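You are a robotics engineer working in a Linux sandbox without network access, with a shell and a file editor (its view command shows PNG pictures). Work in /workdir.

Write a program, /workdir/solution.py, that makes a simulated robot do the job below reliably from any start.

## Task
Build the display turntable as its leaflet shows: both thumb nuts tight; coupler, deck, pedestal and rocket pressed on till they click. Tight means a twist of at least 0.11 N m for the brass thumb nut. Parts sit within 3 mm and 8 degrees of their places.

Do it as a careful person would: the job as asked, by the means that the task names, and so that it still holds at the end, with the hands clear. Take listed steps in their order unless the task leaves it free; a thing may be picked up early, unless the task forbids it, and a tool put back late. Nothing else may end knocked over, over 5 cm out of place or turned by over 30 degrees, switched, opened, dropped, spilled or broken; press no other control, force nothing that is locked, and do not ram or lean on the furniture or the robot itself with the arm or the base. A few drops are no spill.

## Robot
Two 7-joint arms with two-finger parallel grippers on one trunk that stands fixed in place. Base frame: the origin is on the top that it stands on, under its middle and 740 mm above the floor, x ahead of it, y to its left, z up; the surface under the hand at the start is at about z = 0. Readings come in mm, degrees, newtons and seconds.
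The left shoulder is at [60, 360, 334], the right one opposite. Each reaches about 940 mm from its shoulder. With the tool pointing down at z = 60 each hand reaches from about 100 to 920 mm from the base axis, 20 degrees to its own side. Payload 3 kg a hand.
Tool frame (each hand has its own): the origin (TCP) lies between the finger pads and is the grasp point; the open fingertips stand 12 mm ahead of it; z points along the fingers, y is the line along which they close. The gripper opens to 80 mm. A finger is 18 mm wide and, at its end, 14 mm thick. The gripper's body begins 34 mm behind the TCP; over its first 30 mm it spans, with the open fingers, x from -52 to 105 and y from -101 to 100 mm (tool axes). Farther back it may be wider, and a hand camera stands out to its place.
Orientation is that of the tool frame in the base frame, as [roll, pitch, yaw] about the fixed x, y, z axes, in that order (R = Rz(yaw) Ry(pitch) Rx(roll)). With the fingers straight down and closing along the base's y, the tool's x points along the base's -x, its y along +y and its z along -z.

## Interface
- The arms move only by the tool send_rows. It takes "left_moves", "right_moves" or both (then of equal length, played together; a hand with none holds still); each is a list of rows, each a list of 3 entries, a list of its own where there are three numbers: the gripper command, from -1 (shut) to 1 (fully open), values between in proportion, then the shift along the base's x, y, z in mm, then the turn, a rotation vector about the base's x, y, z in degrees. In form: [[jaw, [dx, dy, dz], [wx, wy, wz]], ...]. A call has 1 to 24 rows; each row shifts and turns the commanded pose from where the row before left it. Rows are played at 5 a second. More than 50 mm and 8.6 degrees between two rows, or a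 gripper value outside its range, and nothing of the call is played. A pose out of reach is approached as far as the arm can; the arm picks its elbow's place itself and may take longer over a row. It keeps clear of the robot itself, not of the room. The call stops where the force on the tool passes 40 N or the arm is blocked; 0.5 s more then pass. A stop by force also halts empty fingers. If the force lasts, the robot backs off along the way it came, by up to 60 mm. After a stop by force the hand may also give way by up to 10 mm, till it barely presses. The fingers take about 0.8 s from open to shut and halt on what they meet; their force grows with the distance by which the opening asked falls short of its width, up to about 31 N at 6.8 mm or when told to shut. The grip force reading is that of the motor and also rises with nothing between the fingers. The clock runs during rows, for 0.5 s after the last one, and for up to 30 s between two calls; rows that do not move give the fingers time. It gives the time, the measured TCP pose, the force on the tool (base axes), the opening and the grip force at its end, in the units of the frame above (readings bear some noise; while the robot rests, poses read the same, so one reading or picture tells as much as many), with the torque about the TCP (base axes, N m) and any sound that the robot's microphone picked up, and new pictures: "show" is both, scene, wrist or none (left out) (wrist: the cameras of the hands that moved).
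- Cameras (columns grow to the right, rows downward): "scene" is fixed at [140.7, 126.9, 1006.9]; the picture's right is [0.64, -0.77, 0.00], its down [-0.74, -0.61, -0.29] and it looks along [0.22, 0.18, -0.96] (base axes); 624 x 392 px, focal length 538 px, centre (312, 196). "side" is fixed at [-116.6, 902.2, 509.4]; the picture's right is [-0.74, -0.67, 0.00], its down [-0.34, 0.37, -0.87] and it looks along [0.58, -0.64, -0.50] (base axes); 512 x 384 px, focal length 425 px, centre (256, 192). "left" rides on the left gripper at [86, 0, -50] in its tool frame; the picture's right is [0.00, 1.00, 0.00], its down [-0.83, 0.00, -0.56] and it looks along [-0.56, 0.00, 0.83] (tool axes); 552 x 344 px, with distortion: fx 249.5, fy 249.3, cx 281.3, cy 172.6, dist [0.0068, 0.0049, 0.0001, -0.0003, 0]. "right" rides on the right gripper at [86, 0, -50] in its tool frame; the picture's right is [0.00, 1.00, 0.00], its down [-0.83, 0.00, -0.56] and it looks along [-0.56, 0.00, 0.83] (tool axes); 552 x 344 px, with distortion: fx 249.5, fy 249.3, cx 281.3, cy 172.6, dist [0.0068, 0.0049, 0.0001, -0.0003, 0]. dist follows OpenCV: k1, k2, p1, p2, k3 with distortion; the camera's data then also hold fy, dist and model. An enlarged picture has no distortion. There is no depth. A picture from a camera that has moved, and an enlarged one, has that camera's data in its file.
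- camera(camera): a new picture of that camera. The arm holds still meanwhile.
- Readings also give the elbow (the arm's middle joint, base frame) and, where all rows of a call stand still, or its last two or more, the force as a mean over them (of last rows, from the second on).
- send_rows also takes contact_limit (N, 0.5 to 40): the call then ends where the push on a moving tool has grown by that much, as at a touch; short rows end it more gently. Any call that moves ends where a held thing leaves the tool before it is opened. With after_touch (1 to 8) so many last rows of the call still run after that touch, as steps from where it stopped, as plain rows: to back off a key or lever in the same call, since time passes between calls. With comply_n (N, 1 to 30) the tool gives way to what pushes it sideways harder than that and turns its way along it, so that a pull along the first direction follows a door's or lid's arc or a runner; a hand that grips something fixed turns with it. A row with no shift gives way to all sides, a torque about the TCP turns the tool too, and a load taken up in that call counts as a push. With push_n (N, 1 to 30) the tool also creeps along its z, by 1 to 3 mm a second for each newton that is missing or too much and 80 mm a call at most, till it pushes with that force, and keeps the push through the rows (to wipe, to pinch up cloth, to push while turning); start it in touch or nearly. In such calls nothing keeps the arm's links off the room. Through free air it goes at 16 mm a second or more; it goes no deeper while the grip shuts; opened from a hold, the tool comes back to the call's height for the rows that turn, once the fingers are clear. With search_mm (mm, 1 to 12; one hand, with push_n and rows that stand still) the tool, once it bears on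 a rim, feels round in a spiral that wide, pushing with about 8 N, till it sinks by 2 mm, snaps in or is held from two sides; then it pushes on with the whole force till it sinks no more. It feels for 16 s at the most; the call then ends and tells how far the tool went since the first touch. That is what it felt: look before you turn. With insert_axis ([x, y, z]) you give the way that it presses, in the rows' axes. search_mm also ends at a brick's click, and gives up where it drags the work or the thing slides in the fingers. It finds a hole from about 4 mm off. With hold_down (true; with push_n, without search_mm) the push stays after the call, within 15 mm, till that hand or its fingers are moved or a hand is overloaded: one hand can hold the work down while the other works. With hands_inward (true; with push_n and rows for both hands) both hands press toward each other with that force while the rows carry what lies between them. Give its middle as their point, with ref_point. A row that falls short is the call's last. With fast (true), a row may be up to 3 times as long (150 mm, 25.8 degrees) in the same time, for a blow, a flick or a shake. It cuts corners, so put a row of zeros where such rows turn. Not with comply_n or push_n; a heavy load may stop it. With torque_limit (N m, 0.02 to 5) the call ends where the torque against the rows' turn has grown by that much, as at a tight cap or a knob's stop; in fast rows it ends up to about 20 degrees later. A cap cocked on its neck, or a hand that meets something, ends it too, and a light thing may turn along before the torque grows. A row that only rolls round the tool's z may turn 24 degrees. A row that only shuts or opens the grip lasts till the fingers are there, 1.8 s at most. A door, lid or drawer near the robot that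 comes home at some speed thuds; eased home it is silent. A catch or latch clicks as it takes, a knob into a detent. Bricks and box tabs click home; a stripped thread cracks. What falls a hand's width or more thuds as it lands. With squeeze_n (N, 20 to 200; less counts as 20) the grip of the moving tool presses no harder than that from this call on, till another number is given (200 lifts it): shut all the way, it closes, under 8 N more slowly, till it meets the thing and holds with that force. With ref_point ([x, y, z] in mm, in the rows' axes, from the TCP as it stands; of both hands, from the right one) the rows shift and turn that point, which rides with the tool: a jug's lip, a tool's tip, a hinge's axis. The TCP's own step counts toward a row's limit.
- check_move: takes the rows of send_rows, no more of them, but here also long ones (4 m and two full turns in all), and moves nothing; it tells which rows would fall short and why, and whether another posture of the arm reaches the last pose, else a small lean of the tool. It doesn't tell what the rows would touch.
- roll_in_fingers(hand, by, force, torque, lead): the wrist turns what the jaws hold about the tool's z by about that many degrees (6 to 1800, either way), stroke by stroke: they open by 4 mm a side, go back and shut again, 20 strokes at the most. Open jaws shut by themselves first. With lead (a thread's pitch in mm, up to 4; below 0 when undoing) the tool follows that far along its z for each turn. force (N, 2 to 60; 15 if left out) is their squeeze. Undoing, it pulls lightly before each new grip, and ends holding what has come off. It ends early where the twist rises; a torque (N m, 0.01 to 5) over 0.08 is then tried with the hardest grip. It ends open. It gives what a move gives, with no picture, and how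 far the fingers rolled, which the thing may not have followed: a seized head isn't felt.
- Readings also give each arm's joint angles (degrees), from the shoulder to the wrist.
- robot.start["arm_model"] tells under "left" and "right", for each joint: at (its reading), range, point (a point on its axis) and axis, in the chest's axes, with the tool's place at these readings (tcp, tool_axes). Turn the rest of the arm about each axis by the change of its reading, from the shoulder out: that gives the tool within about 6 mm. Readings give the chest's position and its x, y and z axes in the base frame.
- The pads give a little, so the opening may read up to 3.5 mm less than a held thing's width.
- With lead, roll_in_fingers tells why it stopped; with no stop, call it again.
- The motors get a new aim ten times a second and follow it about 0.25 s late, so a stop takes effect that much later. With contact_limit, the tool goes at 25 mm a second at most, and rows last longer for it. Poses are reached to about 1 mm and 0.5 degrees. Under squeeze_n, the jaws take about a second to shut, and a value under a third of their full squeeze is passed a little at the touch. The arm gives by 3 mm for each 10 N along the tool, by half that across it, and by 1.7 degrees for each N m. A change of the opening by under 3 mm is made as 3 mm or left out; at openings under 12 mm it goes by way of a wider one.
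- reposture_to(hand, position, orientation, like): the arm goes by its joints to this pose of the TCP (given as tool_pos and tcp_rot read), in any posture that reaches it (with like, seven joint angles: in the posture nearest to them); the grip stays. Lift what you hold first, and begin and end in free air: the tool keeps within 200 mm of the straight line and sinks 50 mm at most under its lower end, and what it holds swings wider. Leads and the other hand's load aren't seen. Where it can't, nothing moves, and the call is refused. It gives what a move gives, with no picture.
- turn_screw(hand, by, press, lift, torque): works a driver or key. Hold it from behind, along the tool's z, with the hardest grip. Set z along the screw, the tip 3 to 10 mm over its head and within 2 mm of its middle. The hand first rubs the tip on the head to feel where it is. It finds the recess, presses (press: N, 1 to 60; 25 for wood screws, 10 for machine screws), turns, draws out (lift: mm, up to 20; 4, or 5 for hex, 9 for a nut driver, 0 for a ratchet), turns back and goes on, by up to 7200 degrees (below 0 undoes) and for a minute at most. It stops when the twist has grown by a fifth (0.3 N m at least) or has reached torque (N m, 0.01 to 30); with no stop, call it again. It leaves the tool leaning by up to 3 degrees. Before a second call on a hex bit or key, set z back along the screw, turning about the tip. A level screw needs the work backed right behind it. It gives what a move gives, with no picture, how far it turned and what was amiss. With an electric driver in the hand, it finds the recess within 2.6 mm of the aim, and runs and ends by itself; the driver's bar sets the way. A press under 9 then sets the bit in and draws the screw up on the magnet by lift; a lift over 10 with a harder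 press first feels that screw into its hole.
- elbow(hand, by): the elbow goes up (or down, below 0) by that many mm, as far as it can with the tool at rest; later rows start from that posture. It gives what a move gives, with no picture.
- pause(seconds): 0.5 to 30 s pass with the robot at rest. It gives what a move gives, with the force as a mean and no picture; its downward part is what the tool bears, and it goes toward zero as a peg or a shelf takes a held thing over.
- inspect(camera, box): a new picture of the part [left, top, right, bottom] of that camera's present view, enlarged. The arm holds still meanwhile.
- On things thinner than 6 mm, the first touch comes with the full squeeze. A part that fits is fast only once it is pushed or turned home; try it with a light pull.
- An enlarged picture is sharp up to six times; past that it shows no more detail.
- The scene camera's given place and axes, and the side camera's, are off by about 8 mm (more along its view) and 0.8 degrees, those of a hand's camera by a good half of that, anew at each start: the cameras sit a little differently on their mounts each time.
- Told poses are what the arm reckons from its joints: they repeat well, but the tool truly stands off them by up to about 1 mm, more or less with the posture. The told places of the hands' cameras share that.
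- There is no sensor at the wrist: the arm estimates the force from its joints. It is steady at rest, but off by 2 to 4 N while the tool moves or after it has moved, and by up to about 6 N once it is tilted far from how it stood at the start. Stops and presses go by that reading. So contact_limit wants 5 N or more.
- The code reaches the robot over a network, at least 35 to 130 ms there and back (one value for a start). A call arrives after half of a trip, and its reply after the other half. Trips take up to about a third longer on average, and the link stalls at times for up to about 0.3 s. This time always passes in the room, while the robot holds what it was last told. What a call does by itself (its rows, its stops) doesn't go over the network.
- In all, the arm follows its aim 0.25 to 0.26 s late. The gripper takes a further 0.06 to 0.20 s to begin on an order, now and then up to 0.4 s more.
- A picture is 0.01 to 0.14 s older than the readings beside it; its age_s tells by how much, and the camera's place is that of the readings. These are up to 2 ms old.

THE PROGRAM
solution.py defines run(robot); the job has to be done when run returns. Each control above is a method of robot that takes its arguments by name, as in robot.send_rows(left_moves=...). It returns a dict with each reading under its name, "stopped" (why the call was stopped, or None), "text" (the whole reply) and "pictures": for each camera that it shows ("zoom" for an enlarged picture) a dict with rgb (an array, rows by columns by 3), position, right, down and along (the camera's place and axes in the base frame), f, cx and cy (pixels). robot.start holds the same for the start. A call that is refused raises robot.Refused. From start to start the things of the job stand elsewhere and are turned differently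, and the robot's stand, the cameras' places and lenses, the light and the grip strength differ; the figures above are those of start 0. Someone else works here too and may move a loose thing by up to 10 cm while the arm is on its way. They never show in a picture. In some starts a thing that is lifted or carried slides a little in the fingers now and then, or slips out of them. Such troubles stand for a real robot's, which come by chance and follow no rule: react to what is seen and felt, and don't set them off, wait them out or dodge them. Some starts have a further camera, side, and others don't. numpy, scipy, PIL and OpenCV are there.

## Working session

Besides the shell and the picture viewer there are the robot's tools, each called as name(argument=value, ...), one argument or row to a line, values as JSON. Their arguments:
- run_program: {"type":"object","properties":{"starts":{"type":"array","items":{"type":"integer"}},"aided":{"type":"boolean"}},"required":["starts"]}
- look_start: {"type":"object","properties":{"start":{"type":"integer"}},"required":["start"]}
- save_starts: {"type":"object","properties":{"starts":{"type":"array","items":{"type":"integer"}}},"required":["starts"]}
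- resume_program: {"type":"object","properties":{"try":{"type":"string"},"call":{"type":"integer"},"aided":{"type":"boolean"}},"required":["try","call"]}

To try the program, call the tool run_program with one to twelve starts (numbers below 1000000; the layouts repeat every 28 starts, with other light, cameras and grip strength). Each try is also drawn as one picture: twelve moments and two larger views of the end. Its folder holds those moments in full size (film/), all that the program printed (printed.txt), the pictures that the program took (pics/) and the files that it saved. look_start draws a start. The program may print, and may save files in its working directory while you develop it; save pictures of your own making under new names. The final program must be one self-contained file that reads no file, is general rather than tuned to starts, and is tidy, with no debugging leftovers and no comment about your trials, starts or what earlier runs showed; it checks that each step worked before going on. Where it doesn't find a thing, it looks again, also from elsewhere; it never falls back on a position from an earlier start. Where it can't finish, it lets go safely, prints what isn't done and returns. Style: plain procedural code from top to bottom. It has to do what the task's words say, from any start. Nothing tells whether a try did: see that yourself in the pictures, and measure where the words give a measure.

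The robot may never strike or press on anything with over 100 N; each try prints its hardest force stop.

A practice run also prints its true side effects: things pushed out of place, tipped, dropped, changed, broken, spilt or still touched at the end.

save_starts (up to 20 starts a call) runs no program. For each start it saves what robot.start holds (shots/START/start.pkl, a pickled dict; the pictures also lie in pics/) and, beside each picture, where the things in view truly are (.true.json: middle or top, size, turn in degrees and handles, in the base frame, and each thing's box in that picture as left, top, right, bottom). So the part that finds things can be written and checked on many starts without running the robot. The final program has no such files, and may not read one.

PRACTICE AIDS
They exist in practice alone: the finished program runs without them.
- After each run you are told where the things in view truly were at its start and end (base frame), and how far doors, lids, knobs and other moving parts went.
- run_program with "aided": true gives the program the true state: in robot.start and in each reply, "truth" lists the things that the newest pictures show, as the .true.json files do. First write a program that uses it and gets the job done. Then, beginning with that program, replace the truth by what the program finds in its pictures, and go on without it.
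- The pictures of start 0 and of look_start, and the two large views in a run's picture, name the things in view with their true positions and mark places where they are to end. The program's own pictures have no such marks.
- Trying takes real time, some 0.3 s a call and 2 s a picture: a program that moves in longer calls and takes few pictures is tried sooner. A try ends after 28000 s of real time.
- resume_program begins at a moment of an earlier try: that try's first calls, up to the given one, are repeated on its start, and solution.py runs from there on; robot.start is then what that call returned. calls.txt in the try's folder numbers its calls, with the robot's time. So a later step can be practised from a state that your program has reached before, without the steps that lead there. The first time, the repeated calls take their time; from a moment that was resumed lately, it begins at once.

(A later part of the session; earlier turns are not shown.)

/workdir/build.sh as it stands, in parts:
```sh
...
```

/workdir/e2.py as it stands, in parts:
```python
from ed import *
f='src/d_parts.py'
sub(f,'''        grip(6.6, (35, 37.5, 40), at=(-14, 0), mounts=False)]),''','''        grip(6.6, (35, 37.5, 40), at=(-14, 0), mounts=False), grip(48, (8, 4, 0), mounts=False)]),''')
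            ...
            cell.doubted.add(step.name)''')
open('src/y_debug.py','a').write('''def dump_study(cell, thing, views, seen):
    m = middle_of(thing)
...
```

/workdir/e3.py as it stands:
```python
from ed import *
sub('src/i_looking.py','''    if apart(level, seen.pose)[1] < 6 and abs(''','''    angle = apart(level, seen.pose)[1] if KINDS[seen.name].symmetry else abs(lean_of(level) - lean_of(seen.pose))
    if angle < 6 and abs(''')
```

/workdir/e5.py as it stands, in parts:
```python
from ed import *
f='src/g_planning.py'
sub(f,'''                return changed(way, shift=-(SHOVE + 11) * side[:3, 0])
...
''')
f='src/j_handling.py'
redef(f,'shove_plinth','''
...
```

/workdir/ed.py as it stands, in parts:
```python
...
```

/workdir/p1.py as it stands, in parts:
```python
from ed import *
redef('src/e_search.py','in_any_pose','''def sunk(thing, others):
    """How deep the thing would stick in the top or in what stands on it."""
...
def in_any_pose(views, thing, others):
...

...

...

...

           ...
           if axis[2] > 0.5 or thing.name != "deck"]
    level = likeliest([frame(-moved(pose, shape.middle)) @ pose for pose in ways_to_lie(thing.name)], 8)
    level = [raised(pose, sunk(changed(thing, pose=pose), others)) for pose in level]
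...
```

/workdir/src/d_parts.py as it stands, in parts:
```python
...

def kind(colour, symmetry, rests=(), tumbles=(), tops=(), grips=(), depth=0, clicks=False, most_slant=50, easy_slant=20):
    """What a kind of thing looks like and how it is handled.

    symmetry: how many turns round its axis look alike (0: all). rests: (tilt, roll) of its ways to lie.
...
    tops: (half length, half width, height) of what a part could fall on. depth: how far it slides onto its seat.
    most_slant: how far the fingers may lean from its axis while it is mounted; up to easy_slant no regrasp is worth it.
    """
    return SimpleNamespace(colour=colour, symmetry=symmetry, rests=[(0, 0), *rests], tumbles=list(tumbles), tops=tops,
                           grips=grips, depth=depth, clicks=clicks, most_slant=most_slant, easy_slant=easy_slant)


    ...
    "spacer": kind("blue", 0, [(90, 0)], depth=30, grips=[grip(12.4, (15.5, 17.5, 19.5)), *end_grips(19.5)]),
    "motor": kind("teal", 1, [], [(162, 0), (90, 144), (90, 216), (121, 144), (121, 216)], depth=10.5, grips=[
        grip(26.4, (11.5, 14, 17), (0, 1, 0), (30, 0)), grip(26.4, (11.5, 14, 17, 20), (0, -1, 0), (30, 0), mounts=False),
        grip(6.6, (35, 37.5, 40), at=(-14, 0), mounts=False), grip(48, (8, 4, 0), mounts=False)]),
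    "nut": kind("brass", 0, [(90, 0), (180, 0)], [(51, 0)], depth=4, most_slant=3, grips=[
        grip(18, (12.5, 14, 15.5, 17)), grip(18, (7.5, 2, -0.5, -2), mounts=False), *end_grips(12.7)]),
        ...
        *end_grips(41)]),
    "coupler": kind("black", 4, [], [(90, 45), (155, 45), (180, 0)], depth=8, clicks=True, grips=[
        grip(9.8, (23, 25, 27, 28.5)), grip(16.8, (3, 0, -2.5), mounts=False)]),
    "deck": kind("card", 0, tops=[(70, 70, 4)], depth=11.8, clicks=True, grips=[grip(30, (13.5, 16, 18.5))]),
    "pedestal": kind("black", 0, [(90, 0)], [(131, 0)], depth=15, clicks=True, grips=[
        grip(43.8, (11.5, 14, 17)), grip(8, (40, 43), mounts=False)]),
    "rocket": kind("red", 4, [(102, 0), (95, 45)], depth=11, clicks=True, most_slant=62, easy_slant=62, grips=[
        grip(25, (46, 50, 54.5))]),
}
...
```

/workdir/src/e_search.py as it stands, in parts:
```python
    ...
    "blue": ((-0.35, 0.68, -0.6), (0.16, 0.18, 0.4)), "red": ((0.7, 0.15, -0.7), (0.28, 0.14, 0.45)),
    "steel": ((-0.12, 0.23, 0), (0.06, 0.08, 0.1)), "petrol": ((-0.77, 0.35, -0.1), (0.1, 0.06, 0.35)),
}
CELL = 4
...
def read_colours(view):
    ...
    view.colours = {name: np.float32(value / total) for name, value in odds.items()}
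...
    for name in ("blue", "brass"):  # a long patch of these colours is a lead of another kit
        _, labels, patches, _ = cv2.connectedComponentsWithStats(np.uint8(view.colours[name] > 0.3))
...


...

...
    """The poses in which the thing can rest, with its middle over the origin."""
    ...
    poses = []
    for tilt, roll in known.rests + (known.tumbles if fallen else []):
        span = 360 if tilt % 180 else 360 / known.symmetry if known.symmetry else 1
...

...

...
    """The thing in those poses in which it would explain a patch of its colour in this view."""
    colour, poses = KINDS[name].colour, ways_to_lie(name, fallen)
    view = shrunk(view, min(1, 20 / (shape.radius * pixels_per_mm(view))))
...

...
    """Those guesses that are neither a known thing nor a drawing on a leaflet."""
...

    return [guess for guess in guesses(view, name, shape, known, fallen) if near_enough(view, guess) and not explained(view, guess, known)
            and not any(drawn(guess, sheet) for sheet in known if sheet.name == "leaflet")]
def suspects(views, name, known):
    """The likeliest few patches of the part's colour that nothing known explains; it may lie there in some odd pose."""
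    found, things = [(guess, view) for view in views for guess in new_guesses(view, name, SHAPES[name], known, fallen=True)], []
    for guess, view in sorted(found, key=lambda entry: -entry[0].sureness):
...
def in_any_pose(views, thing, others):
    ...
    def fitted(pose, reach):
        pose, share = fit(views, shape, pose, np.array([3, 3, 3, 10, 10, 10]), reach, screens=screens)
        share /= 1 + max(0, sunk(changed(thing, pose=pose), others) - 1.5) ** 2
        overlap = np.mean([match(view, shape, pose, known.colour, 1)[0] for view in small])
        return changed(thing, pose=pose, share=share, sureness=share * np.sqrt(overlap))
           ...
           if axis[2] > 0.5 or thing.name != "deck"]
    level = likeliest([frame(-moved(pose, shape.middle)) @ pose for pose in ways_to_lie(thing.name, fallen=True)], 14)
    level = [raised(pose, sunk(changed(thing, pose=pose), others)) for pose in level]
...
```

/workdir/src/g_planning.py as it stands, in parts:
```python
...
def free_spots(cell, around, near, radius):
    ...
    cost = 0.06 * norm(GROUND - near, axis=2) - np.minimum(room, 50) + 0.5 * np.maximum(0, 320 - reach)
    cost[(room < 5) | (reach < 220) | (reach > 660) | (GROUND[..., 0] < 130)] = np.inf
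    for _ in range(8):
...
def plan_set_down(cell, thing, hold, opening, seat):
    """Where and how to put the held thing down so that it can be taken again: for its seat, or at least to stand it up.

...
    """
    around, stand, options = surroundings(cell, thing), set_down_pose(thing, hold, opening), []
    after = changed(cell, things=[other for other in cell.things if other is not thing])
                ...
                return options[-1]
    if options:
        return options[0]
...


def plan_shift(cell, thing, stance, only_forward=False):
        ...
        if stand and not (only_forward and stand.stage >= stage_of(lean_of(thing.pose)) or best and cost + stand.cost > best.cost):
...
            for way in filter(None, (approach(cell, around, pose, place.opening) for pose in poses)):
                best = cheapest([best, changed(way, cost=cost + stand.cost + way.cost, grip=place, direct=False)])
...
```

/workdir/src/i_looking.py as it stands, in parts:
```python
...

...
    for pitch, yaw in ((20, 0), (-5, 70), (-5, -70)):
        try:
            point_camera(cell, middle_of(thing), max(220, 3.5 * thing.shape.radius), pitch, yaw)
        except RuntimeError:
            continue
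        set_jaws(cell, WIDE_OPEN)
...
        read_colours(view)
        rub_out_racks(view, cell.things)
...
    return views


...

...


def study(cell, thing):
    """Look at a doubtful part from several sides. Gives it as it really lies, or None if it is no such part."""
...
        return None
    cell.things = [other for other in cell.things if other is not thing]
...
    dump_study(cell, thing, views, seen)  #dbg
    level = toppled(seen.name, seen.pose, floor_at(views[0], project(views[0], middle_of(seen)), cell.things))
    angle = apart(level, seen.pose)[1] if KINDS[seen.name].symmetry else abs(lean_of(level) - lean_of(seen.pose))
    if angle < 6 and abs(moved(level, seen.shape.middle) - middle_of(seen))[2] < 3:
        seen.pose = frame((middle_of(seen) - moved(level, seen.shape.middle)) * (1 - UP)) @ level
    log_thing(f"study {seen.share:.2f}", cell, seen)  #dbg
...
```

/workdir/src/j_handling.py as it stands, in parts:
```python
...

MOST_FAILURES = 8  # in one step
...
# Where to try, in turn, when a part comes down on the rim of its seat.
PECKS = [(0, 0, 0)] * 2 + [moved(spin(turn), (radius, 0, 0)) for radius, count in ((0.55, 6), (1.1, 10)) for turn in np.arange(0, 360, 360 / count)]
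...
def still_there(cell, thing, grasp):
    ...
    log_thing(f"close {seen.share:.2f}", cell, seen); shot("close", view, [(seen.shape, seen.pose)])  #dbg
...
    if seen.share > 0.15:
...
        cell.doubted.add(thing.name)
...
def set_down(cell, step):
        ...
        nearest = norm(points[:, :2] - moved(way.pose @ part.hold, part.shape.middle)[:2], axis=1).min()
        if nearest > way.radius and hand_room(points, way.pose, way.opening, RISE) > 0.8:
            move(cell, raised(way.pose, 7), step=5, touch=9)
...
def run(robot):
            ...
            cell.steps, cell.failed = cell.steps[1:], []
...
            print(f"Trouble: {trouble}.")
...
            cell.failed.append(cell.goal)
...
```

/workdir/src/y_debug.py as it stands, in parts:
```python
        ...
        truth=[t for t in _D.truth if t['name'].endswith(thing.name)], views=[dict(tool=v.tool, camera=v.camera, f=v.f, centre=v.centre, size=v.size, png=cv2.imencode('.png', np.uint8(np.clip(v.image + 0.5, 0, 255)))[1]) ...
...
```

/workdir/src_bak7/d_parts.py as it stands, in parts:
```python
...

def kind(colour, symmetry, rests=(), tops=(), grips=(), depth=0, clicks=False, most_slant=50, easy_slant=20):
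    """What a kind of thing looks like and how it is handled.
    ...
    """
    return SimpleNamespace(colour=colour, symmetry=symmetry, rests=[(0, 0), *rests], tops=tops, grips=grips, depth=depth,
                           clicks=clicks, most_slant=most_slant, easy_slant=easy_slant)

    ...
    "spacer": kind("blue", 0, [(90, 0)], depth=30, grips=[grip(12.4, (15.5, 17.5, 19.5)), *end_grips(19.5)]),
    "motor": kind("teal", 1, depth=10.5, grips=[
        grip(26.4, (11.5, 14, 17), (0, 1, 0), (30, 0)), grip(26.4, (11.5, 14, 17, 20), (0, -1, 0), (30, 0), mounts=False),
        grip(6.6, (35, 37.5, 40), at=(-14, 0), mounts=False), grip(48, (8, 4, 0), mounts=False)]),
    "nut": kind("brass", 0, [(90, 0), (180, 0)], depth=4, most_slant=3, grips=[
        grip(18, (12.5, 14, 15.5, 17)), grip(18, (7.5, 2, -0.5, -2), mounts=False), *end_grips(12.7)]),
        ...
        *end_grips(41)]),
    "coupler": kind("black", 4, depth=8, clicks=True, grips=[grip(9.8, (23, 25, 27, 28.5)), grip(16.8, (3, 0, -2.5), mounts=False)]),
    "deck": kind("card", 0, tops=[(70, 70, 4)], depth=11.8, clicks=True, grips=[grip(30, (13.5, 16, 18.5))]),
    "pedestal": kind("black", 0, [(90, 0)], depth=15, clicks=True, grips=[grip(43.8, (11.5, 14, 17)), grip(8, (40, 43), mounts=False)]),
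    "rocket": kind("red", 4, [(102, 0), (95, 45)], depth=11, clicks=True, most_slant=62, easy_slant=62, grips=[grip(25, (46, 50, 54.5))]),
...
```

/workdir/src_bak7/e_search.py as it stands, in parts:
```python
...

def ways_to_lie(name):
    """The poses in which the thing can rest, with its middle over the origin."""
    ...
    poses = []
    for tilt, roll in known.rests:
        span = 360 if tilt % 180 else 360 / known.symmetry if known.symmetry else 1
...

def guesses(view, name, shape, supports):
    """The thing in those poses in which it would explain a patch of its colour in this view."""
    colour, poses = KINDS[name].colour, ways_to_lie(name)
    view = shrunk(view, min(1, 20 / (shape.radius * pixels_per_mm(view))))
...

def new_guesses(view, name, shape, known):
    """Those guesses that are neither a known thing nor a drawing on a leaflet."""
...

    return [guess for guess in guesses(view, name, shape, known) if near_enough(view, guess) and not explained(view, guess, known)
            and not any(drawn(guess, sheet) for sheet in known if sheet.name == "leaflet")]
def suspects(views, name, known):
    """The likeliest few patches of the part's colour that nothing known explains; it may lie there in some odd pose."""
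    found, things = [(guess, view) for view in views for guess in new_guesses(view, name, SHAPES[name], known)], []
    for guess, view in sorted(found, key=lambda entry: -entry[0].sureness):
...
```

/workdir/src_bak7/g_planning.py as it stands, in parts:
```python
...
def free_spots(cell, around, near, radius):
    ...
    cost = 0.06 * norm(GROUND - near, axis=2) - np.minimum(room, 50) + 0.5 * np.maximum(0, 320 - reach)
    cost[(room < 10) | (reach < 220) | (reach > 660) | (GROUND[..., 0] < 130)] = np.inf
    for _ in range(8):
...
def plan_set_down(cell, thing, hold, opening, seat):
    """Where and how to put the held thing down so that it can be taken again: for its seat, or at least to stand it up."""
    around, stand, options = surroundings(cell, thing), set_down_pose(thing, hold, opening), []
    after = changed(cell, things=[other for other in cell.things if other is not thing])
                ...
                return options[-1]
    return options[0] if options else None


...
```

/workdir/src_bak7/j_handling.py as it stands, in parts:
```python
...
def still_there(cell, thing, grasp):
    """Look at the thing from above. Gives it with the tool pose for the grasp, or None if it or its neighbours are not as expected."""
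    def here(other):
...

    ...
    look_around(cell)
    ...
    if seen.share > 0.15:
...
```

```bash
cd /workdir; export OMP_NUM_THREADS=1 OPENBLAS_NUM_THREADS=1; cat > p2.py <<'EOF'
from ed import *
d='src/d_parts.py'; e='src/e_search.py'; g='src/g_planning.py'; i='src/i_looking.py'; j='src/j_handling.py'
sub(d,'def kind(colour, symmetry, rests=(), tops=(),','def kind(colour, symmetry, rests=(), tumbles=(), tops=(),')
sub(d,'''rests: (tilt, roll) of its ways to lie.
''','''rests: (tilt, roll) of its ways to lie.
    tumbles: further ways in which it may come to lie when it falls.
''')
sub(d,'rests=[(0, 0), *rests], tops=tops, grips=grips, depth=depth,\n                           clicks','rests=[(0, 0), *rests], tumbles=list(tumbles), tops=tops,\n                           grips=grips, depth=depth, clicks')
sub(d,'kind("teal", 1, depth','kind("teal", 1, [], [(162, 0), (90, 144), (90, 216), (121, 144), (121, 216)], depth')
sub(d,'[(90, 0), (180, 0)], depth=4','[(90, 0), (180, 0)], [(51, 0)], depth=4')
sub(d,'kind("black", 4, depth=8, clicks=True, grips=[','kind("black", 4, [], [(90, 45), (155, 45), (180, 0)], depth=8, clicks=True, grips=[\n        ')
sub(d,'kind("black", 0, [(90, 0)], depth=15, clicks=True, grips=[','kind("black", 0, [(90, 0)], [(131, 0)], depth=15, clicks=True, grips=[\n        ')
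sub(d,'easy_slant=62, grips=[','easy_slant=62, grips=[\n        ')
sub(e,'''(0.06, 0.08, 0.1)),
''','''(0.06, 0.08, 0.1)), "petrol": ((-0.77, 0.35, -0.1), (0.1, 0.06, 0.35)),
''')
sub(e,'''    for name in ("blue", "brass"):''','''    view.colours["teal"] += view.colours.pop("petrol")
    for name in ("blue", "brass"):''')
sub(e,'def ways_to_lie(name):','def ways_to_lie(name, fallen):')
sub(e,'in known.rests:','in known.rests + (known.tumbles if fallen else []):')
sub(e,'def guesses(view, name, shape, supports):','def guesses(view, name, shape, supports, fallen):')
sub(e,'KINDS[name].colour, ways_to_lie(name)','KINDS[name].colour, ways_to_lie(name, fallen)')
sub(e,'def new_guesses(view, name, shape, known):','def new_guesses(view, name, shape, known, fallen=False):')
sub(e,'in guesses(view, name, shape, known) if','in guesses(view, name, shape, known, fallen) if')
sub(e,'in new_guesses(view, name, SHAPES[name], known)], []','in new_guesses(view, name, SHAPES[name], known, fallen=True)], []')
sub(e,'ways_to_lie(thing.name)], 8)','ways_to_lie(thing.name, fallen=True)], 14)')
redef(i,'study','''def views_round(cell, thing):
    """Close views of the thing from three sides, or from as many as the arm can reach."""
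    views, colour = [], KINDS[thing.name].colour
    for pitch, yaw in ((20, 0), (-5, 70), (-5, -70)):
        try:
            point_camera(cell, middle_of(thing), max(220, 3.5 * thing.shape.radius), pitch, yaw)
        except RuntimeError:
            continue
        set_jaws(cell, WIDE_OPEN)
        view = close_view(cell, middle_of(thing), 1.3 * thing.shape.radius + 20)
        read_colours(view)
        rub_out_racks(view, cell.things)
        if colour in ("black", "teal"):  # where the light falls on these, they look like steel
            view.colours[colour] += view.colours["steel"]
        views.append(view)
    return views


def put_in_stock(cell, thing):
    """Know this thing instead of whichever loose one of its colour was taken to lie in its place."""
    def same(other):
        known = KINDS[other.name]
        return known.grips and known.colour == KINDS[thing.name].colour and norm(middle_of(other) - middle_of(thing)) < 0.6 * thing.shape.radius

    cell.things = [other for other in cell.things if not same(other)] + [thing]


def study(cell, thing):
    """Look at a doubtful part from several sides. Gives it as it really lies, or None if it is no such part."""
    views = views_round(cell, thing)
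    if not views:
        return None
    cell.things = [other for other in cell.things if other is not thing]
    seen = in_any_pose(views, thing, cell.things)
    dump_study(cell, thing, views, seen)  #dbg
    level = toppled(seen.name, seen.pose, floor_at(views[0], project(views[0], middle_of(seen)), cell.things))
    angle = apart(level, seen.pose)[1] if KINDS[seen.name].symmetry else abs(lean_of(level) - lean_of(seen.pose))
    if angle < 6 and abs(moved(level, seen.shape.middle) - middle_of(seen))[2] < 3:
        seen.pose = frame((middle_of(seen) - moved(level, seen.shape.middle)) * (1 - UP)) @ level
    log_thing(f"study {seen.share:.2f}", cell, seen)  #dbg
    if seen.share < 0.33 or seen.sureness < 0.2 or all(explained(view, seen, [cell.plinth]) for view in views):
        return None
    put_in_stock(cell, seen)
    return seen
''')
sub(j,'''    def here(other):
        return other is thing or other.name == thing.name and norm(middle_of(other) - middle_of(thing)) < 0.7 * thing.shape.radius

''','')
sub(j,'''    cell.things = [other for other in cell.things if not here(other)]
    if seen.share > 0.15:
        cell.things.append(seen)
    if seen.share < (0.3 if thing.name in cell.doubted else 0.5) or seen.sureness < 0.12:''','''    cell.things, seen.sureness = [other for other in cell.things if other is not thing], max(seen.sureness, 0.6 * seen.share)
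    if seen.share > 0.15:
        put_in_stock(cell, seen)
    if seen.share < (0.3 if thing.name in cell.doubted else 0.5):''')
sub(g,'''            for way in filter(None, (approach(cell, around, pose, place.opening) for pose in poses)):''','''            gaps = np.arange(0, place.opening, 20) if stance.aside or stance.skew else ()
            poses = [pose for pose in poses if all(hand_room(around.points, pose, gap) > 0.3 for gap in gaps)]
            for way in filter(None, (approach(cell, around, pose, place.opening) for pose in poses)):''')
sub(g,'cost[(room < 10) |','cost[(room < 5) |')
sub(g,'''    return options[0] if options else None
''','''    if options:
        return options[0]
    way = approach(cell, around, thing.pose @ inv(hold), opening) if lowest_of_hand(thing.pose @ inv(hold)) > 0 else None
    return way and changed(way, result=thing_at(thing.name, thing.pose), radius=0, opening=opening, onward=None)
''')
sub(g,'''for its seat, or at least to stand it up."""
    around, stand''','''for its seat, or at least to stand it up.

    If there is no such place, it goes back to where it was.
    """
    around, stand''')
sub(j,'nearest > way.radius + 3','nearest > way.radius')
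sub(j,'''        except RuntimeError as trouble:
            print(f"Trouble: {trouble}.")
            log("TROUBLE", trouble)  #dbg''','''        except TROUBLES as trouble:
            print(f"Trouble: {trouble}.")
            log("TROUBLE", trouble); log_trace(trouble)  #dbg''')
sub(j,'''    except RuntimeError as trouble:
        print(f"Trouble: {trouble}.")
    left''','''    except TROUBLES as trouble:
        print(f"Trouble: {trouble}.")
    left''')
sub(j,'MOST_FAILURES = 8  # in one step\n','MOST_FAILURES = 8  # in one step\nTROUBLES = (RuntimeError, ValueError, cv2.error)  # the last two come of a picture with nothing to match in it\n')
open('src/y_debug.py','a').write('''def log_trace(e):
    import traceback
    if not isinstance(e, RuntimeError): log('TRACE', ''.join(traceback.format_exception(e)))
''')
EOF
python p2.py && ./build.sh && sed -i "s/^            if o.name!='rack' and KINDS.*/            pass/" t45.py && python - <<'EOF'
import pickle
B=[f'runs/045_start{k[:3]}/study_{int(k[4:]):04d}.pkl' for k in '280/391 283/613 283/668 304/690 286/571 286/552 285/261 298/103 285/214 296/643 296/511 287/322'.split()]
pickle.dump(B,open('v/bad.pkl','wb'))
EOF
python t45.py 1 bad; cat t13.py | head -30
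```

```text
1996 solution.py
280 0391 pedestal ([454.0, 270.0, 17.0], 131) seen [453. 270.  15.] 132 share 0.68 sure 0.56 OK 6s
283 0613 post ([484.0, 416.0, 10.0], 90) seen [484. 416.   9.] 90 share 0.74 sure 0.57 OK 8s
283 0668 post ([489.0, 427.0, 21.0], 0) seen [488. 427.  20.] 0 share 0.65 sure 0.50 OK 8s
304 0690 pedestal ([440.0, -133.0, 17.0], 131) seen [ 442. -133.   21.] 117 share 0.33 sure 0.26 BAD 5s
286 0571 nut ([402.0, 194.0, 7.0], 180) seen [401. 194.   8.] 87 share 0.28 sure 0.24 BAD 3s
286 0552 nut ([402.0, 194.0, 7.0], 180) seen [400. 194.   6.] 179 share 0.59 sure 0.50 OK 3s
285 0261 nut ([408.0, 195.0, 9.0], 90) seen [409. 193.   8.] 172 share 0.40 sure 0.37 BAD 3s
298 0103 post ([473.0, 204.0, 10.0], 90) seen [473. 203.   9.] 90 share 0.89 sure 0.70 OK 7s
285 0214 nut ([436.0, 227.0, 77.0], 176) seen [435. 226.   4.] 179 share 0.40 sure 0.38 OK 4s
296 0643 coupler None seen [705. 693.  29.] 34 share 0.40 sure 0.27 ? 7s
296 0511 coupler None seen [726. 703.  17.] 152 share 0.15 sure 0.10 ? 7s
287 0322 post None seen [497. 163.  42.] 25 share 0.36 sure 0.22 ? 8s
import os; from dev import *; from mont import mont
globals().update(load(*'abcde'))
FIX=pickle.load(open('fix031.pkl','rb')); ims=[]
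FS=finger_shape(80)
sel=sys.argv[1:] 
for r in RUNS:
    if (sel and r[-2:] not in sel) or RUNS.index(r)%2==int(os.environ.get("H",2)): continue
    D=pickle.load(open(r+'/L.pkl','rb')); fx=FIX[r] if r[-2:] not in ('42','53','30') else np.eye(4); Mt=inv(readT(D['now'],'left'))@camT(D['start']['left'])
    V=[mkview(p,fx) for p in D['L'] if p['name']=='z2']; g=white_balance(V); t0=time.time()
    for v in V:
        v.image=v.image*g; v.screens=[(FS,v.told@inv(Mt))]; read_colours(v)
    t1=time.time(); A=detect(V,['plinth'])[:1]; A+=detect(V,['rack','deck'],A); A+=find_leaflets(V,A[0].pose[0,3]+90); t2=time.time()
    B=detect(V,['spacer','motor','nut','post','coupler','pedestal','rocket'],A); t3=time.time()
    TR=[t for t in D['truth'] if t['name'].replace('chart','leaflet').split()[-1] in SHAPES]; used=set(); out=[]
    for th in A+B:
        m=moved(th.pose,th.shape.middle); c=[(norm(m[:2]-t['centre'][:2]),i) for i,t in enumerate(TR) if t['name'].replace('chart','leaflet').endswith(th.name)]
        d,i=min(c) if c else (999,-1)
        if d<(15 if th.name!='leaflet' else 60): used.add(i); out.append(f"{th.name[:3]}{th.sureness:.2f}"+(f"(d{d:.0f})" if d>5 else '')+(f"(t{lean_of(th.pose):.0f})" if abs(lean_of(th.pose)-TR[i].get('tilt',0))>5 else ''))
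        else: out.append(f"FALSE:{th.name}{th.sureness:.2f}@{m[0]:.0f},{m[1]:.0f}")
    print(r[-2:],f"{t1-t0:.1f} {t2-t1:.1f} {t3-t2:.1f}",*out,*[f"MISS:{t['name'].split()[-1]}@{t['centre'][0]:.0f},{t['centre'][1]:.0f}" for i,t in enumerate(TR) if i not in used],flush=True)
    if sel: ims+=[draw(v,[(t.shape,t.pose) for t in A+B],1) for v in V]
if sel and ims: mont(ims,'v/a.png',4,True,0.8); print([(t['name'],np.round(t['centre']),t.get('size'),t.get('yaw')) for t in D['truth'] if t['name'].split()[-1] not in SHAPES or 'leaf' in t['name']])
```

```bash
cd /workdir; export OMP_NUM_THREADS=1 OPENBLAS_NUM_THREADS=1; cat > p3.py <<'EOF'
from ed import *
sub('src/e_search.py','''        share /= 1 + max(0, sunk(changed(thing, pose=pose), others) - 1.5) ** 2
''','''        depth = sunk(changed(thing, pose=pose), others)
        share *= 0.75 if depth < -6 else 1 / (1 + max(0, depth - 1.5) ** 2)
''')
sub('t13.py',"A=detect(V,['plinth'])[:1]; A+=detect(V,['rack','deck'],A)","S=lambda L:{n:SHAPES[n] for n in L}; A=detect(V,S(['plinth']))[:1]; A+=detect(V,S(['rack','deck']),A)")
sub('t13.py',"B=detect(V,['spacer','motor','nut','post','coupler','pedestal','rocket'],A)","B=detect(V,S(['spacer','motor']),A)")
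EOF
python p3.py; ./build.sh; python lint.py | tail -3; (nohup python t13.py > v/t13.txt 2>&1 &)
```

```text
1997 solution.py
unused local m dump_study
unused: ['_os', 'falls_of', 'run']
long lines: 21
```

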